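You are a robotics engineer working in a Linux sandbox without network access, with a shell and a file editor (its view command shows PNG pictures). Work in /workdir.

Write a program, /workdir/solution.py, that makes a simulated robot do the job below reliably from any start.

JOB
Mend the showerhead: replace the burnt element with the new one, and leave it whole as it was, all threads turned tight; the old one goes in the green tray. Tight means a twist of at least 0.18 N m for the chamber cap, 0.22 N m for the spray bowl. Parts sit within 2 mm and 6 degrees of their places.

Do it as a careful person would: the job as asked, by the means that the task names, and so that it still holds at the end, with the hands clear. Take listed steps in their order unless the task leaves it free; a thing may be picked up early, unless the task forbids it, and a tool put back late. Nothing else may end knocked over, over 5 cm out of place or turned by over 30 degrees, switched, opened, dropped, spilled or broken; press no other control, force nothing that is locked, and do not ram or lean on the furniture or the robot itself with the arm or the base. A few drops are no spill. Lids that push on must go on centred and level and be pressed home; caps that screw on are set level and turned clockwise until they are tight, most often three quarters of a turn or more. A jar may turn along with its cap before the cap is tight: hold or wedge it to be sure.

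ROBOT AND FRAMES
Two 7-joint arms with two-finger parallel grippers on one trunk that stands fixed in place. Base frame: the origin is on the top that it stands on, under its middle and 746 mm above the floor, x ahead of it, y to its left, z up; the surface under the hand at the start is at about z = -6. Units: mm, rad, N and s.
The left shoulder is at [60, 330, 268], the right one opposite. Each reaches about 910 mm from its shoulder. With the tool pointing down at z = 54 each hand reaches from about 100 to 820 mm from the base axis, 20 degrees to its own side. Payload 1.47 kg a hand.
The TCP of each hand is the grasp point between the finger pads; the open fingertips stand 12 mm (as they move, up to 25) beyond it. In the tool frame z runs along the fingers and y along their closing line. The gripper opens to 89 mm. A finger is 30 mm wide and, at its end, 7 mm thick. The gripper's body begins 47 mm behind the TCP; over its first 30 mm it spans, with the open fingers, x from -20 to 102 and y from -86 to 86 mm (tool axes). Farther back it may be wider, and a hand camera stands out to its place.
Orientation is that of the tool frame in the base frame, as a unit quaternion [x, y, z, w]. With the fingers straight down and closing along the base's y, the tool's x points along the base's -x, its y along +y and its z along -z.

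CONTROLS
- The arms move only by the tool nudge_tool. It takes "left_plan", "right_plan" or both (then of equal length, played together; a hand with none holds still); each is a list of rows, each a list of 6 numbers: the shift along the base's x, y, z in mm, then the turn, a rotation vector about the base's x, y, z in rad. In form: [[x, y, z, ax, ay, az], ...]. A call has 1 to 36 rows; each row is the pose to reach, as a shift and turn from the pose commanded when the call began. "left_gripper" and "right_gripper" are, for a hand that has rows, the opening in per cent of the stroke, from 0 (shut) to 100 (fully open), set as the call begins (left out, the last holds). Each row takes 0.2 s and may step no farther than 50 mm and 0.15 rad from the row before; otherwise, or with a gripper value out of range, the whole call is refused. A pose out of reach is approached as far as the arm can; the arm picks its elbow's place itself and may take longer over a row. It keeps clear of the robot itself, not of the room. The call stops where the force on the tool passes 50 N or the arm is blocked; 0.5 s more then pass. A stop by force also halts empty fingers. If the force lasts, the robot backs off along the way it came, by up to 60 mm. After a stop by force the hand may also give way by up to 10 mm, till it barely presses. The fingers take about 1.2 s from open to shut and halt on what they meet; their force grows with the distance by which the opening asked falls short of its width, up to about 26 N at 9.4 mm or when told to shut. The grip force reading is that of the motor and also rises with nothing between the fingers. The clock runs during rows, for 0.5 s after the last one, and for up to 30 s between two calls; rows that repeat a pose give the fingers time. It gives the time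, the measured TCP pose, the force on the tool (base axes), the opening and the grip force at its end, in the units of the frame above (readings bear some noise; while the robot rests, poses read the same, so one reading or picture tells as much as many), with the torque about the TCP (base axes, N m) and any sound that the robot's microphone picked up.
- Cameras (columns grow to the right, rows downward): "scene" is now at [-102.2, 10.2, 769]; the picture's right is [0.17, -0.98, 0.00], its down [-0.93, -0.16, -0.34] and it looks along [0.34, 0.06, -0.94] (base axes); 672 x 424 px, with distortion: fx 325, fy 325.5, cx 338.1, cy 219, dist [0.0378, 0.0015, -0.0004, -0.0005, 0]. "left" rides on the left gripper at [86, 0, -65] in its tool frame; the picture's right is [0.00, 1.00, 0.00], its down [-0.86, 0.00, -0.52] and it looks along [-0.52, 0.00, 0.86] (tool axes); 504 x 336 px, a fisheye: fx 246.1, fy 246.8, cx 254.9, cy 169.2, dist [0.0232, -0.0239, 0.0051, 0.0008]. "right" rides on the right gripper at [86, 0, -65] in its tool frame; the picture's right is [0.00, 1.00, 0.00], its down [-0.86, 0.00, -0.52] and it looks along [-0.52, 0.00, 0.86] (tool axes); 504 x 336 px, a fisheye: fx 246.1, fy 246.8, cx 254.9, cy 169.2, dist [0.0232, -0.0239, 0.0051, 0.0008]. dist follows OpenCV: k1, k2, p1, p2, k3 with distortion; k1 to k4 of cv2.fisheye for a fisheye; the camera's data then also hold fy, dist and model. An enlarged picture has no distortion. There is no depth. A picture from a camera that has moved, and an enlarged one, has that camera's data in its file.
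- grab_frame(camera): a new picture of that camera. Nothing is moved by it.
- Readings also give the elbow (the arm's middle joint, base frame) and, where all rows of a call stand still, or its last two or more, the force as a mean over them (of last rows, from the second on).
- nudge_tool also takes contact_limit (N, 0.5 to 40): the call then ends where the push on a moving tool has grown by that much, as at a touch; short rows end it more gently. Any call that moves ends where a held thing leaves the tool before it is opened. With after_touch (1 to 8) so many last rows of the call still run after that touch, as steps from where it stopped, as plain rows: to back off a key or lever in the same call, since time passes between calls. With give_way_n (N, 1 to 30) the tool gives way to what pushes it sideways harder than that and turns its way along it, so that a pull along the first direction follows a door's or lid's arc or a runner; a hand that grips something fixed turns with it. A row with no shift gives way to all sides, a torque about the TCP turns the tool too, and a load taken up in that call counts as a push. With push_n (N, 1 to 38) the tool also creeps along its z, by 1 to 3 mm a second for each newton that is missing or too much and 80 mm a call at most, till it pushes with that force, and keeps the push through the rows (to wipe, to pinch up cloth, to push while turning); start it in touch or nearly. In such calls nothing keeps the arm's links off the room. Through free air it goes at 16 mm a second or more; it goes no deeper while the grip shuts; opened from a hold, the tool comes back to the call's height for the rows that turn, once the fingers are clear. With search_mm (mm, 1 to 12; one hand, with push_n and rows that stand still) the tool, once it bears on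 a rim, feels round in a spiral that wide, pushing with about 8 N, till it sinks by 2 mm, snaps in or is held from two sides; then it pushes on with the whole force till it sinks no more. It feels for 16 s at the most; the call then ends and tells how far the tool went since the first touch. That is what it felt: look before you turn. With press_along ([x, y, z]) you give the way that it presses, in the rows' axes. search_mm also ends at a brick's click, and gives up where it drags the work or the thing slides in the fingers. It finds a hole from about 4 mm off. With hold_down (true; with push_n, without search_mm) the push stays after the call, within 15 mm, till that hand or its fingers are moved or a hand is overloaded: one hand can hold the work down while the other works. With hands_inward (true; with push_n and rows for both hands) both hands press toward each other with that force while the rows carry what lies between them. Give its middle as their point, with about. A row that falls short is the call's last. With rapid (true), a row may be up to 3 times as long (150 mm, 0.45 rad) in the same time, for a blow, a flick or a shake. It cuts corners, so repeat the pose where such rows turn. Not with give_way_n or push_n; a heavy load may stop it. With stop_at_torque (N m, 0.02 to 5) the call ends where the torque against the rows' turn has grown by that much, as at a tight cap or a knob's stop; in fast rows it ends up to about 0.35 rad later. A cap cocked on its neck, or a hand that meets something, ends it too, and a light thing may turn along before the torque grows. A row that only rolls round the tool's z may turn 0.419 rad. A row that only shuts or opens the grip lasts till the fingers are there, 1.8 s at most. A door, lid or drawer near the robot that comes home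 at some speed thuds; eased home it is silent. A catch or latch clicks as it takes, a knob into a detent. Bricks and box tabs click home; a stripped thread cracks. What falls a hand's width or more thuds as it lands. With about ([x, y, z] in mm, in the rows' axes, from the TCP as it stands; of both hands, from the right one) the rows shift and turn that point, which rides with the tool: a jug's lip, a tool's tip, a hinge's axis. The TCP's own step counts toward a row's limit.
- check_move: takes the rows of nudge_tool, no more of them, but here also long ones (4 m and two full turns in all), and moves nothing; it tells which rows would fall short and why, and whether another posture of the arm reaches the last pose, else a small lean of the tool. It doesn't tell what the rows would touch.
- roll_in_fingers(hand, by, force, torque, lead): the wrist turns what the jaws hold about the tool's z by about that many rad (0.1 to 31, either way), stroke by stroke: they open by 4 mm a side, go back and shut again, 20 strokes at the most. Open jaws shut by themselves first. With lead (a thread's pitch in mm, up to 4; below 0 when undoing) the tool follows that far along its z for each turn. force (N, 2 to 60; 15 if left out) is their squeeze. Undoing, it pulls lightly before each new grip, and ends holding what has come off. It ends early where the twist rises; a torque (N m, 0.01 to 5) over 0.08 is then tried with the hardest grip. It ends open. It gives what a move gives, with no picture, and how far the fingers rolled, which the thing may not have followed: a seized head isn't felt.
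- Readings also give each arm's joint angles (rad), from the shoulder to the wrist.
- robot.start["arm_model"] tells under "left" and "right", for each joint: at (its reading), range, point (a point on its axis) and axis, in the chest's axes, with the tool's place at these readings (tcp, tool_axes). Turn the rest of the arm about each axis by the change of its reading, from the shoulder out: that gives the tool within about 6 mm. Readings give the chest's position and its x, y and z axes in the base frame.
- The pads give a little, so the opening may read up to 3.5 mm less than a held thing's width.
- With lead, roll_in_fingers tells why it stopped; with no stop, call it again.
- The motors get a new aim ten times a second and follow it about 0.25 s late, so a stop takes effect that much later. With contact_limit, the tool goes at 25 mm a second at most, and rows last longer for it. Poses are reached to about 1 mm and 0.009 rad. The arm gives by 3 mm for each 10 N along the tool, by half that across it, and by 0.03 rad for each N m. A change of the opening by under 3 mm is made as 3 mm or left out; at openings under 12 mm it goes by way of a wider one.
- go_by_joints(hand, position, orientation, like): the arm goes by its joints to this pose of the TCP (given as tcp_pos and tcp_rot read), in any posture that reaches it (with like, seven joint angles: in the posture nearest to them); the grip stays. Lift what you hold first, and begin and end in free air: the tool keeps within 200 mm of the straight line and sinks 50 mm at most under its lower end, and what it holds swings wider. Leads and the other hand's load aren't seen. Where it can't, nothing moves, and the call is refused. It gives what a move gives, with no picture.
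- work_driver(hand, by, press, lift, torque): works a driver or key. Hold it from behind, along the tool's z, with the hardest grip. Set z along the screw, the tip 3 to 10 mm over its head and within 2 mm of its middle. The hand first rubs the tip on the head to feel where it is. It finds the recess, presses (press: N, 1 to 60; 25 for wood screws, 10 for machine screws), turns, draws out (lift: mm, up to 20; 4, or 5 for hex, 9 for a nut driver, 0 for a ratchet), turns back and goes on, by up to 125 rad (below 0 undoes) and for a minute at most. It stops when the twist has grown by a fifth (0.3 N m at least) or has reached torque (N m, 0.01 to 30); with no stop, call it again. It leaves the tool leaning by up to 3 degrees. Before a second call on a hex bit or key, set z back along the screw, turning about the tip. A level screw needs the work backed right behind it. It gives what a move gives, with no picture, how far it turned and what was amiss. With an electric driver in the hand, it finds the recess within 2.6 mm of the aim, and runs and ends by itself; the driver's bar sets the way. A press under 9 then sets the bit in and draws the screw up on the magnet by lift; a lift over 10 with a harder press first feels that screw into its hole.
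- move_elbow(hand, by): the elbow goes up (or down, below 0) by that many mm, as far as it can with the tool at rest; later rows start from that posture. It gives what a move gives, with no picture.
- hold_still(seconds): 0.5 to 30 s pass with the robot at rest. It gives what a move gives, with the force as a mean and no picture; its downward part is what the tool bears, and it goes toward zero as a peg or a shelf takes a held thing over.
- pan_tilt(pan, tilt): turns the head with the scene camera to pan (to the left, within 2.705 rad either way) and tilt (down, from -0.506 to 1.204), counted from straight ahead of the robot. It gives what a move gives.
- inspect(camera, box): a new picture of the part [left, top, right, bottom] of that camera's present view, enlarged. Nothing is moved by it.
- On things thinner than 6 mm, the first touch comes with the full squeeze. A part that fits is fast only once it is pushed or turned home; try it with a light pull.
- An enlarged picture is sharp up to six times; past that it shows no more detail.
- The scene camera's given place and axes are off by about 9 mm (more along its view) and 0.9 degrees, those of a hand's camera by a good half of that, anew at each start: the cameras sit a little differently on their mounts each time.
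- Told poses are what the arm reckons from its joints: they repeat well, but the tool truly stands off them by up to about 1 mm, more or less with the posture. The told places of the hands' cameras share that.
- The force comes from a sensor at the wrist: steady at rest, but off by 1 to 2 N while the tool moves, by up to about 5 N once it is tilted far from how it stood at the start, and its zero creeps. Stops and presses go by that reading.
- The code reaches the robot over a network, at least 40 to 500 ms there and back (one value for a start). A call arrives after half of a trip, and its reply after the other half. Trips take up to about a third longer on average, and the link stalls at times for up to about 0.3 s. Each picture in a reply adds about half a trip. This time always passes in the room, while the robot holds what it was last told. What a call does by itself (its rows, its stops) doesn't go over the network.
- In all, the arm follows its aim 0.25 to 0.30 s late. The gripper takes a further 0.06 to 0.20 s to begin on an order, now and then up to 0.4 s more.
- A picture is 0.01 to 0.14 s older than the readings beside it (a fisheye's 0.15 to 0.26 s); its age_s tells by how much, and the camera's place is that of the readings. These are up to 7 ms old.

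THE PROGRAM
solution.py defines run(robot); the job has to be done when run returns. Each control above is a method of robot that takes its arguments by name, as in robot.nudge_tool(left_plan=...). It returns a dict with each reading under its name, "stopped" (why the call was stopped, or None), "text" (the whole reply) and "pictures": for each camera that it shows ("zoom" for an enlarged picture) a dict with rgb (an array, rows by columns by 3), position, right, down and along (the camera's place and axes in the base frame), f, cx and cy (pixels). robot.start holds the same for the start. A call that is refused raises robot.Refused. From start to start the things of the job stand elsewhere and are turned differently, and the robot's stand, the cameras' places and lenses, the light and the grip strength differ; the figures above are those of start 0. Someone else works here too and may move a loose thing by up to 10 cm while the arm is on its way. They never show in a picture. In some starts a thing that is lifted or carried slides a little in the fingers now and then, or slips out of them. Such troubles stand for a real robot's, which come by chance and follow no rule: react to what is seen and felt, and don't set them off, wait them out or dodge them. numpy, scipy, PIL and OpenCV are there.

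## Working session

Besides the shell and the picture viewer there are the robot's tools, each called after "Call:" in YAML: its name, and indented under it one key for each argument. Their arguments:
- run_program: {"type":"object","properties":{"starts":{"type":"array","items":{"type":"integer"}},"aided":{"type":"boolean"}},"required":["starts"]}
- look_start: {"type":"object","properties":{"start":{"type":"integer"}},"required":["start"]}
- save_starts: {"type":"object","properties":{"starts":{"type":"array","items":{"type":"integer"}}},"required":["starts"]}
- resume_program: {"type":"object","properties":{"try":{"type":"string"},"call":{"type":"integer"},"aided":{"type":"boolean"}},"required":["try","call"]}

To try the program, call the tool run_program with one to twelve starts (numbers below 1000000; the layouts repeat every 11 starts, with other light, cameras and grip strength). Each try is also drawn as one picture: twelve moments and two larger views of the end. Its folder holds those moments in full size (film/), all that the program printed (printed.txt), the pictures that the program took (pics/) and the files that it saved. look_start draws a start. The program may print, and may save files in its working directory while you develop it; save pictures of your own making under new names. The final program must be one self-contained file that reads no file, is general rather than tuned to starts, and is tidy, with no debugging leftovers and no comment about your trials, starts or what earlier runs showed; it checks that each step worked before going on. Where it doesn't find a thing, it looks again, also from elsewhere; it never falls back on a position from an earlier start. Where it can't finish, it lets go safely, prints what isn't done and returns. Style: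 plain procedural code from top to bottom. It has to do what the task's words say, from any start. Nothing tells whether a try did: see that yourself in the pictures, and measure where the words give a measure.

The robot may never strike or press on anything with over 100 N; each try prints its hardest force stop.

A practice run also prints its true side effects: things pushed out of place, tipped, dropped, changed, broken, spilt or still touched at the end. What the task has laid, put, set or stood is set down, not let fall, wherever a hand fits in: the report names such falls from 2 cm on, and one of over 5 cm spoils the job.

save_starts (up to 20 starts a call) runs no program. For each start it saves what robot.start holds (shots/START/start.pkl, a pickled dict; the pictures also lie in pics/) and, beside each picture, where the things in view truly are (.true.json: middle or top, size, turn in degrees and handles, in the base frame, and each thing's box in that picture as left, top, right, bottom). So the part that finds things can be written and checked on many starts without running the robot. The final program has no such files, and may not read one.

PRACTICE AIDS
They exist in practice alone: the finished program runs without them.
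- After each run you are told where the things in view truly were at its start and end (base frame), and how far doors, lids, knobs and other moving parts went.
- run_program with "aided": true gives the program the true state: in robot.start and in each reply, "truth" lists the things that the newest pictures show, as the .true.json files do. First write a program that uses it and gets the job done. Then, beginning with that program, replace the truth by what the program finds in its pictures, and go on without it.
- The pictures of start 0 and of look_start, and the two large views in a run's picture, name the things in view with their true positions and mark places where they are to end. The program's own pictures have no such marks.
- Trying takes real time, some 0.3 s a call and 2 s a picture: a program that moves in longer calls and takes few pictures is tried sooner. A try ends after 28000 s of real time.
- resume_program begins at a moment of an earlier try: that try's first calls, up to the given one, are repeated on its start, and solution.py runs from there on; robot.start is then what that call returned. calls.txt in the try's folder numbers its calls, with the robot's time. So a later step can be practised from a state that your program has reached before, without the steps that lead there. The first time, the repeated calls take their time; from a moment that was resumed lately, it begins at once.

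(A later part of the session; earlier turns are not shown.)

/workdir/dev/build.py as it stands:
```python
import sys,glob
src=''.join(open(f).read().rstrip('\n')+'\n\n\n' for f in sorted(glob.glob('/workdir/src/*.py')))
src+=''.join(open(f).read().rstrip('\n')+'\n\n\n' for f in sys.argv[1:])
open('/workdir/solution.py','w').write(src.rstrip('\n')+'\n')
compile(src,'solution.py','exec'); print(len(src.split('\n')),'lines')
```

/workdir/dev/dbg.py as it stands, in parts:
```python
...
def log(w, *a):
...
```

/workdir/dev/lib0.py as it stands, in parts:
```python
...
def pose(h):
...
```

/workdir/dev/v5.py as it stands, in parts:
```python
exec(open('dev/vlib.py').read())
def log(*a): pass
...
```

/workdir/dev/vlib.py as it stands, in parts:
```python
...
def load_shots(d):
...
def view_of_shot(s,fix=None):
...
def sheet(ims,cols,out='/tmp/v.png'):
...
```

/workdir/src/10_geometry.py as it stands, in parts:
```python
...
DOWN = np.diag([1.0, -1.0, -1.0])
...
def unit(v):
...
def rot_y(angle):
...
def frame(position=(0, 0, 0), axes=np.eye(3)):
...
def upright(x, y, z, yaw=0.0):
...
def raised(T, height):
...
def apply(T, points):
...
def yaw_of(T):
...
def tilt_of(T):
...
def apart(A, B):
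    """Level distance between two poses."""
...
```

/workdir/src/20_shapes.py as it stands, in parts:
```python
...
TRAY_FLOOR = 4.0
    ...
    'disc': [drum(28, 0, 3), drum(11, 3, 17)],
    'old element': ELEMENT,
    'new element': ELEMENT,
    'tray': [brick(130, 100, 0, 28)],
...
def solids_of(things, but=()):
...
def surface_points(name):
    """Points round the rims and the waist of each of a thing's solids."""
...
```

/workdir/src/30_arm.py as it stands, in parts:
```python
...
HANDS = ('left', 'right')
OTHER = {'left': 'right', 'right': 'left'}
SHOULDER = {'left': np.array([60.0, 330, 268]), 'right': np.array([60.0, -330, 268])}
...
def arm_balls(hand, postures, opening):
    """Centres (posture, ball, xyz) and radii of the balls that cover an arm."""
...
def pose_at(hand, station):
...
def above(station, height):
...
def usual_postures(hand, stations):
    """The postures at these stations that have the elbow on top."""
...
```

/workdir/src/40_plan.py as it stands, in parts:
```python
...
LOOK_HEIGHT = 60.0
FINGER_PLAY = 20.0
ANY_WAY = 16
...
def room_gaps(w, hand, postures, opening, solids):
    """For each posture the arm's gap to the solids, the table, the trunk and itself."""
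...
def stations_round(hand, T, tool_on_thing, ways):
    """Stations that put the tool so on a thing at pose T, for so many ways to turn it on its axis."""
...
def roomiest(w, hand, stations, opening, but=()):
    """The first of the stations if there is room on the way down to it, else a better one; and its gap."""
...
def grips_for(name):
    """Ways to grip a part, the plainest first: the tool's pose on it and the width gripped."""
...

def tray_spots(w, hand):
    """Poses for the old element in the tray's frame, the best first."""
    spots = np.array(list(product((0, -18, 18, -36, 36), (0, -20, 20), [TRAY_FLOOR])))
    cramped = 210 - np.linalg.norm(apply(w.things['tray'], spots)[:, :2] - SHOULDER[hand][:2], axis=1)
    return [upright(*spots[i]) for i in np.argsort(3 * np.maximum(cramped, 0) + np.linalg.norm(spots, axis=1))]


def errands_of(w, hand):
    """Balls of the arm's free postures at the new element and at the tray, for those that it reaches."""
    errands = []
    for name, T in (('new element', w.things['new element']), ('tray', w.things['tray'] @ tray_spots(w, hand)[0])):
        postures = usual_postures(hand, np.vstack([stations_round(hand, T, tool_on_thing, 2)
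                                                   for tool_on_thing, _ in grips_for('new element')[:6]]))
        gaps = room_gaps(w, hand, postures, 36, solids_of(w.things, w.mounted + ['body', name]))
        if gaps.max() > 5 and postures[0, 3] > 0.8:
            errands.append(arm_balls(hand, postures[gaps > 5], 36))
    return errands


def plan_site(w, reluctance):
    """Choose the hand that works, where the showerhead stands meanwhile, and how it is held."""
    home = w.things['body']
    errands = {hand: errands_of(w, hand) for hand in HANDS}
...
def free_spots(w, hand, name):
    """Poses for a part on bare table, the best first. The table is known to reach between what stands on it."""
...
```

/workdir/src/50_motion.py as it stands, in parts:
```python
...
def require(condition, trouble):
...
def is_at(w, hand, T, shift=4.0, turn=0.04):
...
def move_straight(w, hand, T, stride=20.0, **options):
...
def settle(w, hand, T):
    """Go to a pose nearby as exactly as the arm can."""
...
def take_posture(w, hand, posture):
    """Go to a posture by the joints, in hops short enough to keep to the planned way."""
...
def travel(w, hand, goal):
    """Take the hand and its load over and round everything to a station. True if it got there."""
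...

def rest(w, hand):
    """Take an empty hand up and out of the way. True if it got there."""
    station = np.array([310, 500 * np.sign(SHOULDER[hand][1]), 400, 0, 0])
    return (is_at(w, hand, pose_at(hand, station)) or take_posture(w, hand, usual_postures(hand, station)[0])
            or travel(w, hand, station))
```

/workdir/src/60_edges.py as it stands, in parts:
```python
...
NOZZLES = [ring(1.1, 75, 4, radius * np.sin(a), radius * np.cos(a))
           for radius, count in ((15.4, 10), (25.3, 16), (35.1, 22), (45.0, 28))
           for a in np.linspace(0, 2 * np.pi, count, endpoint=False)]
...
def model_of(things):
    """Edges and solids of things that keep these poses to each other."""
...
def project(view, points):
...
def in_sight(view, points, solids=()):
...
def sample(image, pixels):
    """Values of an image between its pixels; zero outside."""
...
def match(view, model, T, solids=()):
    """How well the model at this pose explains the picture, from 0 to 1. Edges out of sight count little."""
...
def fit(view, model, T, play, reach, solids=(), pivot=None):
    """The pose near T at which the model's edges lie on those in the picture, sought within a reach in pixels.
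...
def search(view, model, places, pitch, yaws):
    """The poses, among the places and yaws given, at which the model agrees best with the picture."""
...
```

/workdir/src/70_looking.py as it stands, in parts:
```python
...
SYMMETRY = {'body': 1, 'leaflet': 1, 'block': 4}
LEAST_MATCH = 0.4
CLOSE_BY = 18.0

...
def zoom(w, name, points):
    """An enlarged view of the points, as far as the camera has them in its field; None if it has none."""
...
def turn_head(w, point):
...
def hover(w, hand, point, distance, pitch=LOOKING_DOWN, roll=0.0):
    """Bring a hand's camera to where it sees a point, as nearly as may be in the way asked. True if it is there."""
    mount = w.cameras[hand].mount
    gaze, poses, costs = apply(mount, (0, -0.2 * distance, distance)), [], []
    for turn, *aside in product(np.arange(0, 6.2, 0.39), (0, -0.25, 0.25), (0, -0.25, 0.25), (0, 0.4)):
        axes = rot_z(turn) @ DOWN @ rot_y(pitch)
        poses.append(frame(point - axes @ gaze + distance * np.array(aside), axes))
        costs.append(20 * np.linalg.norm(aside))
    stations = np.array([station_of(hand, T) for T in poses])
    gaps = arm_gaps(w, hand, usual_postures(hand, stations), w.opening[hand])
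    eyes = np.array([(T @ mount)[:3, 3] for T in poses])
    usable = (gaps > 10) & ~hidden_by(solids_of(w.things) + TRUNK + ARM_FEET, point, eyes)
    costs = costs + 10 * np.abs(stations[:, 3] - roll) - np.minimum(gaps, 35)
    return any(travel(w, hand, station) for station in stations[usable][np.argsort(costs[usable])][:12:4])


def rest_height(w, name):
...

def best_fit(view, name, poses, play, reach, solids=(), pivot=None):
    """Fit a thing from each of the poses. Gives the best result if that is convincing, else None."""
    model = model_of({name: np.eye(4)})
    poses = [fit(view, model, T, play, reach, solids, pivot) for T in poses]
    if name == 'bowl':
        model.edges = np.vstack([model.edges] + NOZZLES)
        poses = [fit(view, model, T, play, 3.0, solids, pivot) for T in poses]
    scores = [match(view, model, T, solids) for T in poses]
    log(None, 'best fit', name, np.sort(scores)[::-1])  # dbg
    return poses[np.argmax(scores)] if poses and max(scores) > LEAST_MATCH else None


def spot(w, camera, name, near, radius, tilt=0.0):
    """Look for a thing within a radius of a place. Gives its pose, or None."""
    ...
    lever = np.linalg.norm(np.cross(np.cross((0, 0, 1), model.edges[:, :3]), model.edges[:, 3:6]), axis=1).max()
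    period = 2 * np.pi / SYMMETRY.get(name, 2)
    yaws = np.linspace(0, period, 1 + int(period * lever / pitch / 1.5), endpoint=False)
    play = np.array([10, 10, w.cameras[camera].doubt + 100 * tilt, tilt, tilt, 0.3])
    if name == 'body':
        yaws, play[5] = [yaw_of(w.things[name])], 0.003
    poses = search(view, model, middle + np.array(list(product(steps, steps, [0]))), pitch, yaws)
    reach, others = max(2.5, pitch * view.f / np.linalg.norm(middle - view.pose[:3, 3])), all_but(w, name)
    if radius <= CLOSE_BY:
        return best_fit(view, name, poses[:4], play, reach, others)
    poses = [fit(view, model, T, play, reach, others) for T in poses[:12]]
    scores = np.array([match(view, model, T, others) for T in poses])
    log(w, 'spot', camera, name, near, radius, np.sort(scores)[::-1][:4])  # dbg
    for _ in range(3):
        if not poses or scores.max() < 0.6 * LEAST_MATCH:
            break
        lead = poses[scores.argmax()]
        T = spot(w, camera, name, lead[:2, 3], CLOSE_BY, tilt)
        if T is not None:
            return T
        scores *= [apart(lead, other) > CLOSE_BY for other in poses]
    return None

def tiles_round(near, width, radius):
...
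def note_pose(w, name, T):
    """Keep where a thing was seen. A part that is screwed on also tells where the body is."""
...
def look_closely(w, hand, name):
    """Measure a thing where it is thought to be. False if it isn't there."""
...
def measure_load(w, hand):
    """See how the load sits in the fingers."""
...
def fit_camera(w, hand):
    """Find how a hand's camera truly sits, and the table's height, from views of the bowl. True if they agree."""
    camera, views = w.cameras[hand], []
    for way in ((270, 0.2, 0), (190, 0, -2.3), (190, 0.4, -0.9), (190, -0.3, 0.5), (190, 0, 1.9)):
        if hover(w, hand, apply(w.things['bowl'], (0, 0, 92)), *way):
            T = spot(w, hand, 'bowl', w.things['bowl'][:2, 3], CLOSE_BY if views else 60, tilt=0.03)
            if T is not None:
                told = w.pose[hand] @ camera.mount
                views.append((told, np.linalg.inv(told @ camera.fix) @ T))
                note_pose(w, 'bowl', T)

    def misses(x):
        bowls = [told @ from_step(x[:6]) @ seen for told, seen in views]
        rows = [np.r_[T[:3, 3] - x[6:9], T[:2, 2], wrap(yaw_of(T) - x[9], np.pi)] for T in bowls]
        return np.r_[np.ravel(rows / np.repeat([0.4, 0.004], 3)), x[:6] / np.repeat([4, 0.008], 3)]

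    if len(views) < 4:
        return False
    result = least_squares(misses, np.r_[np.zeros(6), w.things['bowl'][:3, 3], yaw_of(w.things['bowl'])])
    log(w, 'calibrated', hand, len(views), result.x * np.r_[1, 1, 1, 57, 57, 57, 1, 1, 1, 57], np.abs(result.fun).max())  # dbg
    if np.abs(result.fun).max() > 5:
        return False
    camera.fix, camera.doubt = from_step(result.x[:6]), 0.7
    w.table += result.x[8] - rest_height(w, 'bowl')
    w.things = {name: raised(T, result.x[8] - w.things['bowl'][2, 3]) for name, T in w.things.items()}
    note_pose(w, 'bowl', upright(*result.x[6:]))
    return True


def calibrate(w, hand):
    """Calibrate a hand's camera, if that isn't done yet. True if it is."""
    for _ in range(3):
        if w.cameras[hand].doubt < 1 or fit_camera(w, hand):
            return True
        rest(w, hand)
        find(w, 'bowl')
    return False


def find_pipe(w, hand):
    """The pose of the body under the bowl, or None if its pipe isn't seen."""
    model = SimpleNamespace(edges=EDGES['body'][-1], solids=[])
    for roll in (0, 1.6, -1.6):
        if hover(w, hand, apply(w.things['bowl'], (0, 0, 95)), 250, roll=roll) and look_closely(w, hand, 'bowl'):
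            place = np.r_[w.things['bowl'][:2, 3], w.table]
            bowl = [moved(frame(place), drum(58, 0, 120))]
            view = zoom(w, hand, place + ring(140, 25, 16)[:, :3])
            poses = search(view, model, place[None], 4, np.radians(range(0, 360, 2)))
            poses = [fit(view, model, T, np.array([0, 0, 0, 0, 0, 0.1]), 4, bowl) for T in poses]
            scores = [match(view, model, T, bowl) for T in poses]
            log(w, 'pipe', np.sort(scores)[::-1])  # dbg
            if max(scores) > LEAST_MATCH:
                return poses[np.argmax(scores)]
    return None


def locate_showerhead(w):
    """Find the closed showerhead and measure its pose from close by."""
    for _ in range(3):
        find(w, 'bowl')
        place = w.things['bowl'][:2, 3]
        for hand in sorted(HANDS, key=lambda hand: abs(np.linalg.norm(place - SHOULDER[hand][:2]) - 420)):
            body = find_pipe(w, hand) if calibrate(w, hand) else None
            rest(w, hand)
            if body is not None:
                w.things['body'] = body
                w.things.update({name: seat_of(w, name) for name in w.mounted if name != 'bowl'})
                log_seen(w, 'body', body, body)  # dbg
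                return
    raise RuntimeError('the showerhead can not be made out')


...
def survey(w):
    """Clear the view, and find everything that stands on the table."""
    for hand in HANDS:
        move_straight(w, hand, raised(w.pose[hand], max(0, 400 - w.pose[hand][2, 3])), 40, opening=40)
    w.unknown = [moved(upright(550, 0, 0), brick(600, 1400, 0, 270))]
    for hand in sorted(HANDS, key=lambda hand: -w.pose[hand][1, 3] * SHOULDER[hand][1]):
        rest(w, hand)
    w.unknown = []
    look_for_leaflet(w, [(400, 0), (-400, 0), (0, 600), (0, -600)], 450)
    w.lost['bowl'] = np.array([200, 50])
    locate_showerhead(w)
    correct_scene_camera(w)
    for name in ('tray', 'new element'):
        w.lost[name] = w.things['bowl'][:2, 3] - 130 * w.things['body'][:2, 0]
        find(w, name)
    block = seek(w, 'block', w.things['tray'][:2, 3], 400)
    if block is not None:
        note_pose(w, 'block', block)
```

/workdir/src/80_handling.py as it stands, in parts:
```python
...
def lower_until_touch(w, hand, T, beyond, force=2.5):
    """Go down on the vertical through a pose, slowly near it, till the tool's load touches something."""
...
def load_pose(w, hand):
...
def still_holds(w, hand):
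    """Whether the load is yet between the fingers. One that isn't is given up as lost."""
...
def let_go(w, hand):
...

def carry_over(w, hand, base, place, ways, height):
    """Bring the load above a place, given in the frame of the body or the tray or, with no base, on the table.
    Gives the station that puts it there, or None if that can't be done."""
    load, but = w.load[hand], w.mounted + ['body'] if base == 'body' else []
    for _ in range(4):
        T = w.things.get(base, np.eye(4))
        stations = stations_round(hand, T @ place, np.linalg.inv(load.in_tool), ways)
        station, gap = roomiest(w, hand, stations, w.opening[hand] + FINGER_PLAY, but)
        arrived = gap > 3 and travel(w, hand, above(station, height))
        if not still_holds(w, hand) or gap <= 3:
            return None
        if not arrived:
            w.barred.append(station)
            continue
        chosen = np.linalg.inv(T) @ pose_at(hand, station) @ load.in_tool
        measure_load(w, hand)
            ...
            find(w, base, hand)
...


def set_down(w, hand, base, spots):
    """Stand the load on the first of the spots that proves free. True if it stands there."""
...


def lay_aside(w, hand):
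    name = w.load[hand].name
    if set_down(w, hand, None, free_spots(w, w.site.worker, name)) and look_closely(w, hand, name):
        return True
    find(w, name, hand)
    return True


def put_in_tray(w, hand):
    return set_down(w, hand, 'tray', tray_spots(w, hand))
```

```bash
cd /workdir && cat > dev/v6.py <<'E'
exec(open('dev/vlib.py').read())
ims=[]
for d in sys.argv[1:]:
    k=0
    for s in load_shots(d):
        for n in ('new element','old element'):
            t=s['truth'].get(n)
            if t and t['tilt']>50:
                v=view_of_shot(s); c=np.array([t['centre']],float)
                sc=v.f/np.linalg.norm(c-v.pose[:3,3])
                if in_sight(v,c)[0] and sc>1.3 and k<4:
                    k+=1; p=project(v,c)[0]; h=50*sc; kk=150/h
                    im=cv2.warpAffine(v.rgb[...,::-1].copy(),np.array([[kk,0,150-kk*p[0]],[0,kk,150-kk*p[1]]]),(300,300),flags=cv2.INTER_CUBIC); cv2.putText(im,f"{d[-3:]} {n} {t['tilt']} {sc:.1f}",(3,14),0,.45,(0,255,255),1); ims.append(im)
sheet(ims[:10],5)
E
python3 dev/v6.py runs/024_start1[135] runs/022_start[02]; grep -n -B8 -A3 -i 'left the' runs/022_start7/log.txt | cut -c1-200 | grep -v settle
```

```text
27- 63  113.0 undo 3.14 None [-1.5  0.4  1.2] 0.03 [206.8  81.4 150.5]
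28- 64  114.3      > nudge_tool stopped in row 4 (right hand): touch
29- 64  114.3 pull False 0.2 0.0
31- 71  129.6 undo 3.14 None [0.1 0.2 0. ] -0.03 [207.   81.5 152.1]
32- 72  131.7 pull True 1.5 3.9
33: 76  143.5      > nudge_tool stopped in row 5 (right hand): the held thing left the tool; the commanded pose is now the measured one
34- 76  143.5 travel right 4 236.1 [ 311.94 -188.59  126.2    -0.51    0.  ] False
35- 82  153.0 travel right 4 161.0 [ 282.   -205.    161.      2.63    0.  ] True
36- 83  153.0 look bowl [0. 0. 0. 0. 0. 0.] 0
```

View /tmp/v.png

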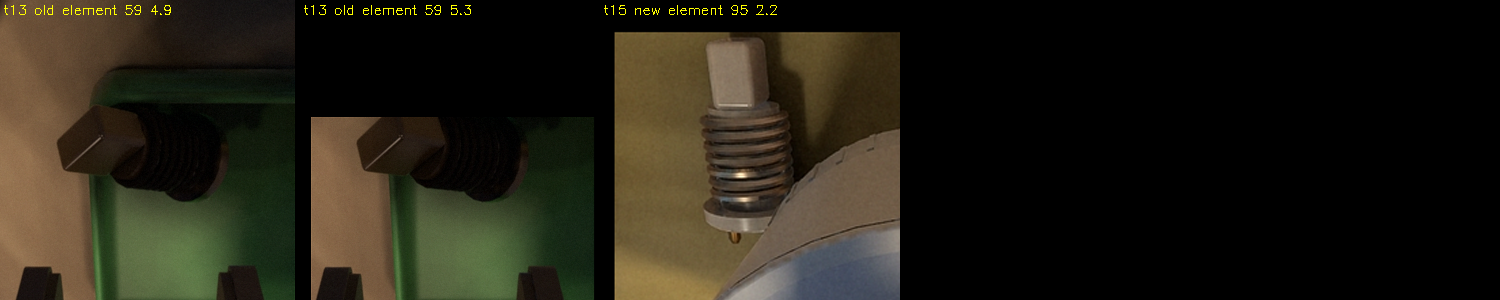

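```bash
cd /workdir && cat > dev/ed.py <<'E'
import re
def swap(path, old, new):
    s=open('/workdir/src/'+path).read(); assert s.count(old)==1,(s.count(old),old); open('/workdir/src/'+path,'w').write(s.replace(old,new))
def func(path, name, new):
    s=open('/workdir/src/'+path).read(); m=re.search(r'^def '+name+r'\(.*?(?=^\n\n\S|\Z)',s,re.S|re.M); assert m,name
    new=new.strip('\n'); rest=s[m.end():]
    open('/workdir/src/'+path,'w').write(s[:m.start()]+(new+'\n'+rest if new else rest.lstrip('\n')))
E
python3 - <<'E'
exec(open('/workdir/dev/ed.py').read())
L='70_looking.py'
swap(L,"LEAST_MATCH = 0.4\n","""LEAST_MATCH = {'body': 0.4, 'bowl': 0.35, 'cap': 0.35, 'disc': 0.35, 'old element': 0.5, 'new element': 0.5,
               'tray': 0.5, 'block': 0.7, 'leaflet': 0.6}
HUES = {'cap': (-0.7, 0, 0.7), 'disc': (0.35, 0, -0.35), 'tray': (-1, 1, 0)}
""")
func(L,'best_fit','''
def has_hue(view, name, T):
    """Whether the picture has the thing's colour where it would be."""
    shape = surface_points(name)
    points = apply(T, 0.6 * shape + 0.4 * shape[:32].mean(0))
    colours = sample(view.image, project(view, points)[None])[0][in_sight(view, points)]
    return name not in HUES or (colours @ HUES[name] > 0.12).sum() > 0.4 * len(colours)


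def best_fit(view, name, poses, play, reach, solids=(), pivot=None):
    """Fit a thing from each of the poses. Gives the best result if that is convincing, else None."""
    model = model_of({name: np.eye(4)})
    poses = [fit(view, model, T, play, reach, solids, pivot) for T in poses]
    if name == 'bowl':
        model.edges = np.vstack([model.edges] + NOZZLES)
        poses = [fit(view, model, T, play, 3.0, solids, pivot) for T in poses]
    scores = [match(view, model, T, solids) * has_hue(view, name, T) for T in poses]
    log(None, 'best fit', name, np.sort(scores)[::-1])  # dbg
    return poses[np.argmax(scores)] if poses and max(scores) > LEAST_MATCH[name] else None
''')
swap(L,"    if radius <= CLOSE_BY:\n","    if radius <= CLOSE_BY + w.cameras[camera].doubt:\n")
swap(L,"scores = np.array([match(view, model, T, others) for T in poses])","scores = np.array([match(view, model, T, others) * has_hue(view, name, T) for T in poses])")
swap(L,"0.6 * LEAST_MATCH:","0.7 * LEAST_MATCH[name]:")
swap(L,"max(scores) > LEAST_MATCH:","max(scores) > LEAST_MATCH['body']:")
swap(L,"CLOSE_BY if views else 60, tilt=0.03)","30, tilt=0.03)")
swap(L,'''    mount = w.cameras[hand].mount
    gaze''','''    make_way(w, [OTHER[hand]])
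    mount = w.cameras[hand].mount
    gaze''')
func(L,'seek','''
def free_hands(w, point):
    """The hands that may go and look at a point, the handier one first."""
    hands = [hand for hand in HANDS if hand != w.holder]
    return sorted(hands, key=lambda hand: abs(np.linalg.norm(point[:2] - SHOULDER[hand][:2]) - 420))


def sightings(w, name, near, radius, hand_near):
    """Poses at which a thing seems to be: seen by a hand that is near, from the head, then from above."""
    if hand_near:
        yield spot(w, hand_near, name, near, 120)
    tiles = tiles_round(near, 400, radius)
    for some in (tiles[:1], tiles[1:]):
        make_way(w, HANDS)
        for tile in some:
            turn_head(w, np.r_[tile, w.table + 60])
            yield spot(w, 'scene', name, tile, 210)
        for tile in some:
            for hand in free_hands(w, tile):
                if hover(w, hand, np.r_[tile, w.table + 140], 330):
                    yield spot(w, hand, name, tile, 210)
''')
func(L,'find','''
def seek(w, name, near, radius, hand_near=None):
    """Look for a thing round a place, and make sure of it from close by if a hand gets there. True if found."""
    for T in sightings(w, name, near, radius, hand_near):
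        if T is None:
            continue
        top = np.r_[T[:2, 3], apply(T, surface_points(name))[:, 2].max() + 3]
        looks = (spot(w, hand, name, top, 30) for hand in free_hands(w, top) for roll in (0, 1.5)
                 if hover(w, hand, top, 240, roll=roll))
        for T in looks:
            if T is not None:
                break
        if T is not None:
            note_pose(w, name, T)
            return True
    return False


def find(w, name, hand_near=None):
    """Look for a thing that isn't where it was."""
    near = w.lost[name] if name in w.lost else w.things[name][:2, 3]
    require(seek(w, name, near, 600, hand_near), f'the {name} is nowhere to be seen')
''')
swap(L,"        rest(w, hand)\n        find(w, 'bowl')","        find(w, 'bowl')")
swap(L,'''        place = w.things['bowl'][:2, 3]
        for hand in sorted(HANDS, key=lambda hand: abs(np.linalg.norm(place - SHOULDER[hand][:2]) - 420)):
''','''        for hand in free_hands(w, w.things['bowl'][:3, 3]):
''')
swap(L,'''    block = seek(w, 'block', w.things['tray'][:2, 3], 400)
    if block is not None:
        note_pose(w, 'block', block)
''','''    seek(w, 'block', w.things['tray'][:2, 3], 400)
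    make_way(w, HANDS)
''')
swap(L,'''        return np.r_[np.ravel(rows / np.repeat([0.4, 0.004], 3)), x[:6] / np.repeat([4, 0.008], 3)]
''','''        return np.r_[np.ravel(rows / np.repeat([0.4, 0.004], 3)), x[:6] / np.repeat([5, 0.008], 3),
                     (x[8] - rest_height(w, 'bowl')) / w.cameras[OTHER[hand]].doubt ** 2]
''')
swap(L,"np.abs(result.fun).max() > 5","np.abs(result.fun).max() > 7")
M='50_motion.py'
func(M,'rest','''
def rest(w, hand):
    """Take a hand up and out of the way. True if it got there."""
    station = np.array([310, 500 * np.sign(SHOULDER[hand][1]), 400, 0, 0])
    return (is_at(w, hand, pose_at(hand, station))
            or (hand not in w.load and take_posture(w, hand, usual_postures(hand, station)[0]))
            or travel(w, hand, station))


def make_way(w, hands):
    for hand in hands:
        if hand != w.holder and hand not in w.load:
            rest(w, hand)
''')
P='40_plan.py'
func(P,'tray_spots','''
def tray_stations(w, hand, in_tool):
    """Sets of stations that lay an element in the tray so that it sinks toward the middle, the flattest first."""
    ways = []
    for pitch, offset in product((1.2, 0.9, 0.6, 0.3, 0, -0.3, -0.6), (0, 20, -20)):
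        tool = frame(axes=DOWN @ rot_y(pitch))
        part = tool @ in_tool
        if 0.25 < tilt_of(part) < 1.7:
            middle = np.r_[part[:2, 3] + 28 * unit(part[:2, 2]), apply(part, surface_points('old element'))[:, 2].min()]
            place = w.things['tray'] @ upright(offset, 0, TRAY_FLOOR)
            ways.append((abs(offset) / 50 - tilt_of(part), stations_round(hand, place, frame(-middle) @ tool, ANY_WAY)))
    return [stations for _, stations in sorted(ways, key=lambda way: way[0])]
''')
func(P,'errands_of','''
def errands_of(w, hand):
    """Balls of the arm's free postures at the new element and at the tray, for those that it reaches."""
    grips = [tool_on_thing for tool_on_thing, _ in grips_for('new element')[:6]]
    stations = {'new element': [stations_round(hand, w.things['new element'], T, 2) for T in grips],
                'tray': tray_stations(w, hand, np.linalg.inv(grips[0]))}
    errands = []
    for name in stations:
        postures = usual_postures(hand, np.vstack(stations[name]))
        gaps = room_gaps(w, hand, postures, 36, solids_of(w.things, w.mounted + ['body', name]))
        free = (gaps > 5) & (postures[:, 3] > 0.8)
        if free.any():
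            errands.append(arm_balls(hand, postures[free][::1 + free.sum() // 12], 36))
    return errands
''')
H='80_handling.py'
func(H,'carry_over','''
def carry_over(w, hand, place, ways, height, to_body=False):
    """Bring the load above a place on the table or the body. Gives the tool pose that puts it there, or None."""
    load, but = w.load[hand], (w.mounted + ['body']) * to_body
    for _ in range(5):
        stations = stations_round(hand, place, np.linalg.inv(load.in_tool), ways)
        station, gap = roomiest(w, hand, stations, w.opening[hand] + FINGER_PLAY, but)
        arrived = gap > 3 and travel(w, hand, above(station, height))
        if not still_holds(w, hand) or gap <= 3:
            return None
        if not arrived:
            w.barred.append(station)
            continue
        place, body = pose_at(hand, station) @ load.in_tool, w.things['body']
        measure_load(w, hand)
        if to_body and load.name != 'bowl' and look_closely(w, hand, 'body'):
            place = w.things['body'] @ np.linalg.inv(body) @ place
        place = upright(*place[:3, 3], yaw_of(place))
        goal = place @ np.linalg.inv(load.in_tool)
        if is_at(w, hand, raised(goal, height), 6, 0.06):
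            settle(w, hand, raised(goal, height))
            return goal
    return None
''')
func(H,'set_down','')
func(H,'lay_aside','''
def lay_aside(w, hand):
    """Stand the load on a free spot of the table. True if it is seen to stand there."""
    name, tried = w.load[hand].name, []
    for place in free_spots(w, w.site.worker, name):
        if len(tried) > 8 or any(apart(place, other) < 60 for other in tried):
            continue
        tried.append(place)
        T = carry_over(w, hand, place, ANY_WAY, 70)
        touched = T is not None and lower_until_touch(w, hand, T, 8)
        if not still_holds(w, hand):
            return False
        log(w, 'set down', touched, load_pose(w, hand)[2, 3] - w.table, w.force[hand])  # dbg
        if touched and load_pose(w, hand)[2, 3] < w.table + 5:
            let_go(w, hand)
            return look_closely(w, hand, name)
        if T is not None:
            move_straight(w, hand, raised(T, 70))
    raise RuntimeError(f'there is no place to set down the {name}')
''')
func(H,'put_in_tray','''
def put_in_tray(w, hand):
    """Lay the load in the tray. True if it is seen to lie there."""
    for stations in tray_stations(w, hand, w.load[hand].in_tool):
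        station, gap = roomiest(w, hand, stations, w.opening[hand] + FINGER_PLAY, ['tray'])
        if gap > 14:
            break
    require(gap > 0, f'the {hand} hand has no room at the tray')
    arrived = travel(w, hand, above(station, LOOK_HEIGHT))
    if not still_holds(w, hand):
        return False
    if not arrived or not look_closely(w, hand, 'tray'):
        w.barred.append(station)
        find(w, 'tray', hand)
        return False
    T = pose_at(hand, station)
    off_middle = apply(np.linalg.inv(w.things['tray']) @ T @ w.load[hand].in_tool, (0, 0, 28))
    touched = (np.abs(off_middle[:2]) < (45, 28)).all() and lower_until_touch(w, hand, T, 12)
    log(w, 'tray', station, gap, off_middle, touched, w.pose[hand][2, 3] - T[2, 3])  # dbg
    if not still_holds(w, hand) or not touched or w.pose[hand][2, 3] > T[2, 3] + 12:
        move_straight(w, hand, raised(T, LOOK_HEIGHT))
        return False
    let_go(w, hand)
    w.lost['old element'] = w.things.pop('old element')[:2, 3]
    return tray_is_filled(w, hand)
''')
open('/workdir/src/'+L,'a').write('''

def tray_is_filled(w, hand):
    """Look whether something as big as an element lies on the tray's green floor."""
    hover(w, hand, apply(w.things['tray'], (0, 0, 40)), 220)
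    if not look_closely(w, hand, 'tray'):
        return False
    points = apply(w.things['tray'], list(product(range(-52, 53, 2), range(-38, 39, 2), [22])))
    view = zoom(w, hand, points)
    green = sample(view.image, project(view, points)[None])[0][in_sight(view, points)] @ HUES['tray']
    log(w, 'in tray', np.median(green), [4 * (green < k * np.median(green)).sum() for k in (0, 0.15, 0.3)])  # dbg
    return 4 * (green < 0.15 * np.median(green)).sum() > 400
''')
E
python3 dev/build.py dev/dbg.py
```

```text
1771 lines
```

Call:
run_program:
  starts: [11,13,15,19]
  aided: true

```text
start 11: the program crashed; ended at 457 s after 240 calls; force stops 0; side effects: shower body is still touched; shower element is still touched; picture: runs/025_start11/film.png
truly, at the start (base frame, mm): showerhead body middle [184.0, 90.0, 25.0], turned -102.0 degrees; new element middle [287.0, 79.0, 25.0], turned -155.0 degrees; spray bowl middle [176.0, 53.0, 83.0], turned -102.0 degrees; green tray top [107.0, -146.0, -2.0], turned -124.0 degrees; showerhead leaflet middle [458.0, 41.0, 126.0], turned -102.0 degrees; small wooden block middle [236.0, -103.0, 1.0], turned -97.0 degrees; tray middle [107.0, -146.0, 8.0], turned -124.0 degrees
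truly, at the end (base frame, mm): showerhead body middle [183.0, 91.0, 25.0], turned -102.0 degrees; new element middle [287.0, 78.0, 50.0], turned -154.0 degrees; baffle disc middle [281.0, -5.0, 2.0], turned -158.0 degrees; chamber cap middle [162.0, -50.0, 21.0], turned -157.0 degrees; spray bowl middle [311.0, -248.0, 38.0], turned 90.0 degrees; burnt element middle [110.0, -155.0, 12.0], turned 79.0 degrees; green tray top [107.0, -146.0, -2.0], turned -124.0 degrees; showerhead leaflet middle [458.0, 41.0, 126.0], turned -102.0 degrees; small wooden block middle [236.0, -103.0, 1.0], turned -97.0 degrees; tray middle [107.0, -146.0, 8.0], turned -124.0 degrees
Traceback (most recent call last):
  File "solution.py", line 1710, in run
    mend(w)
    ~~~~^^^
  File "solution.py", line 1695, in mend
    move_part(w, name, mount)
    ~~~~~~~~~^^^^^^^^^^^^^^^^
  File "solution.py", line 1681, in move_part
    if (hand in w.load or fetch(w, hand, name)) and deliver(w, hand):
                                                    ~~~~~~~^^^^^^^^^
  File "solution.py", line 1569, in mount
    T = carry_over(w, hand, 'body', place, 2 if 'element' in name else ANY_WAY, PARTS[name].clear)
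  File "solution.py", line 1397, in carry_over
    stations = stations_round(hand, place, np.linalg.inv(load.in_tool), ways)
  File "solution.py", line 415, in stations_round
    for way in range(ways)])
               ~~~~~^^^^^^
TypeError: only integer scalar arrays can be converted to a scalar index

start 13: the program crashed; ended at 351 s after 154 calls; force stops 0; side effects: none; picture: runs/025_start13/film.png
truly, at the start (base frame, mm): showerhead body middle [137.0, 131.0, 31.0], turned -102.0 degrees; new element middle [341.0, -84.0, 31.0], turned 23.0 degrees; spray bowl middle [129.0, 94.0, 89.0], turned -102.0 degrees; green tray top [60.0, -163.0, 4.0], turned -120.0 degrees; showerhead leaflet middle [439.0, 200.0, 132.0], turned -97.0 degrees; small wooden block middle [233.0, -58.0, 7.0], turned -92.0 degrees
truly, at the end (base frame, mm): showerhead body middle [137.0, 131.0, 31.0], turned -102.0 degrees; new element middle [341.0, -84.0, 31.0], turned 23.0 degrees; spray bowl middle [129.0, 94.0, 89.0], turned -102.0 degrees; green tray top [60.0, -163.0, 4.0], turned -120.0 degrees
Traceback (most recent call last):
  File "solution.py", line 1710, in run
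    mend(w)
    ~~~~^^^
  File "solution.py", line 1687, in mend
    survey(w)
    ~~~~~~^^^
  File "solution.py", line 1288, in survey
    find(w, name)
    ~~~~^^^^^^^^^
  File "solution.py", line 1161, in find
    require(seek(w, name, near, 600, hand_near), f'the {name} is nowhere to be seen')
            ~~~~^^^^^^^^^^^^^^^^^^^^^^^^^^^^^^^
  File "solution.py", line 1143, in seek
    for T in sightings(w, name, near, radius, hand_near):
             ~~~~~~~~~^^^^^^^^^^^^^^^^^^^^^^^^^^^^^^^^^^
  File "solution.py", line 1101, in sightings
    turn_head(w, np.r_[tile, w.table + 60])
    ~~~~~~~~~^^^^^^^^^^^^^^^^^^^^^^^^^^^^^^
  File "solution.py", line 997, in turn_head
    note_cameras(w, {'scene': command(w, 'pan_tilt', pan=pan, tilt=HEAD_TILT)['pictures']['scene']})
                              ~~~~~~~~~~~~~~~~~~~~~~~~~~~~~~~~~~~~~~~~~~~~~~~~~~~~~~~~~~~^^^^^^^^^
KeyError: 'scene'

start 15: the program crashed; ended at 101 s after 52 calls; force stops 0; side effects: none; picture: runs/025_start15/film.png
truly, at the start (base frame, mm): showerhead body middle [223.0, 275.0, 23.0], turned -137.0 degrees; new element middle [370.0, -56.0, 23.0], turned -91.0 degrees; spray bowl middle [194.0, 249.0, 82.0], turned -137.0 degrees; green tray top [139.0, -124.0, -4.0], turned -92.0 degrees; showerhead leaflet middle [484.0, 226.0, 125.0], turned -95.0 degrees; small wooden block middle [246.0, 11.0, -1.0], turned -96.0 degrees
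truly, at the end (base frame, mm): showerhead body middle [223.0, 275.0, 23.0], turned -137.0 degrees; new element middle [370.0, -56.0, 23.0], turned -91.0 degrees; spray bowl middle [194.0, 249.0, 82.0], turned -137.0 degrees; green tray top [139.0, -124.0, -4.0], turned -92.0 degrees
Traceback (most recent call last):
  File "solution.py", line 1710, in run
    mend(w)
    ~~~~^^^
  File "solution.py", line 1687, in mend
    survey(w)
    ~~~~~~^^^
  File "solution.py", line 1288, in survey
    find(w, name)
    ~~~~^^^^^^^^^
  File "solution.py", line 1161, in find
    require(seek(w, name, near, 600, hand_near), f'the {name} is nowhere to be seen')
            ~~~~^^^^^^^^^^^^^^^^^^^^^^^^^^^^^^^
  File "solution.py", line 1143, in seek
    for T in sightings(w, name, near, radius, hand_near):
             ~~~~~~~~~^^^^^^^^^^^^^^^^^^^^^^^^^^^^^^^^^^
  File "solution.py", line 1101, in sightings
    turn_head(w, np.r_[tile, w.table + 60])
    ~~~~~~~~~^^^^^^^^^^^^^^^^^^^^^^^^^^^^^^
  File "solution.py", line 997, in turn_head
    note_cameras(w, {'scene': command(w, 'pan_tilt', pan=pan, tilt=HEAD_TILT)['pictures']['scene']})
                              ~~~~~~~~~~~~~~~~~~~~~~~~~~~~~~~~~~~~~~~~~~~~~~~~~~~~~~~~~~~^^^^^^^^^
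KeyError: 'scene'

start 19: the program crashed; ended at 514 s after 272 calls; force stops 0; side effects: shower body is still touched; shower element is still touched; picture: runs/025_start19/film.png
truly, at the start (base frame, mm): showerhead body middle [104.0, 179.0, 24.0], turned -88.0 degrees; new element middle [193.0, 37.0, 24.0], turned 49.0 degrees; spray bowl middle [106.0, 140.0, 82.0], turned -88.0 degrees; green tray top [85.0, -127.0, -3.0], turned -86.0 degrees; showerhead leaflet middle [385.0, 37.0, 125.0], turned -85.0 degrees; small wooden block middle [213.0, -81.0, 0.0], turned -84.0 degrees
truly, at the end (base frame, mm): showerhead body middle [154.0, 157.0, 24.0], turned -118.0 degrees; new element middle [194.0, 38.0, 49.0], turned 48.0 degrees; baffle disc middle [151.0, -11.0, 1.0], turned 157.0 degrees; chamber cap middle [241.0, 4.0, 20.0], turned 90.0 degrees; spray bowl middle [256.0, -267.0, 37.0], turned -90.0 degrees; burnt element middle [77.0, -128.0, 11.0], turned 95.0 degrees; green tray top [85.0, -130.0, -3.0], turned -86.0 degrees; small wooden block middle [213.0, -81.0, 0.0], turned -84.0 degrees; showerhead leaflet middle [385.0, 37.0, 125.0], turned -85.0 degrees; tray middle [85.0, -130.0, 7.0], turned -86.0 degrees
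Traceback (most recent call last):
  File "solution.py", line 1710, in run
    mend(w)
    ~~~~^^^
  File "solution.py", line 1695, in mend
    move_part(w, name, mount)
    ~~~~~~~~~^^^^^^^^^^^^^^^^
  File "solution.py", line 1681, in move_part
    if (hand in w.load or fetch(w, hand, name)) and deliver(w, hand):
                                                    ~~~~~~~^^^^^^^^^
  File "solution.py", line 1569, in mount
    T = carry_over(w, hand, 'body', place, 2 if 'element' in name else ANY_WAY, PARTS[name].clear)
  File "solution.py", line 1397, in carry_over
    stations = stations_round(hand, place, np.linalg.inv(load.in_tool), ways)
  File "solution.py", line 415, in stations_round
    for way in range(ways)])
               ~~~~~^^^^^^
TypeError: only integer scalar arrays can be converted to a scalar index
```

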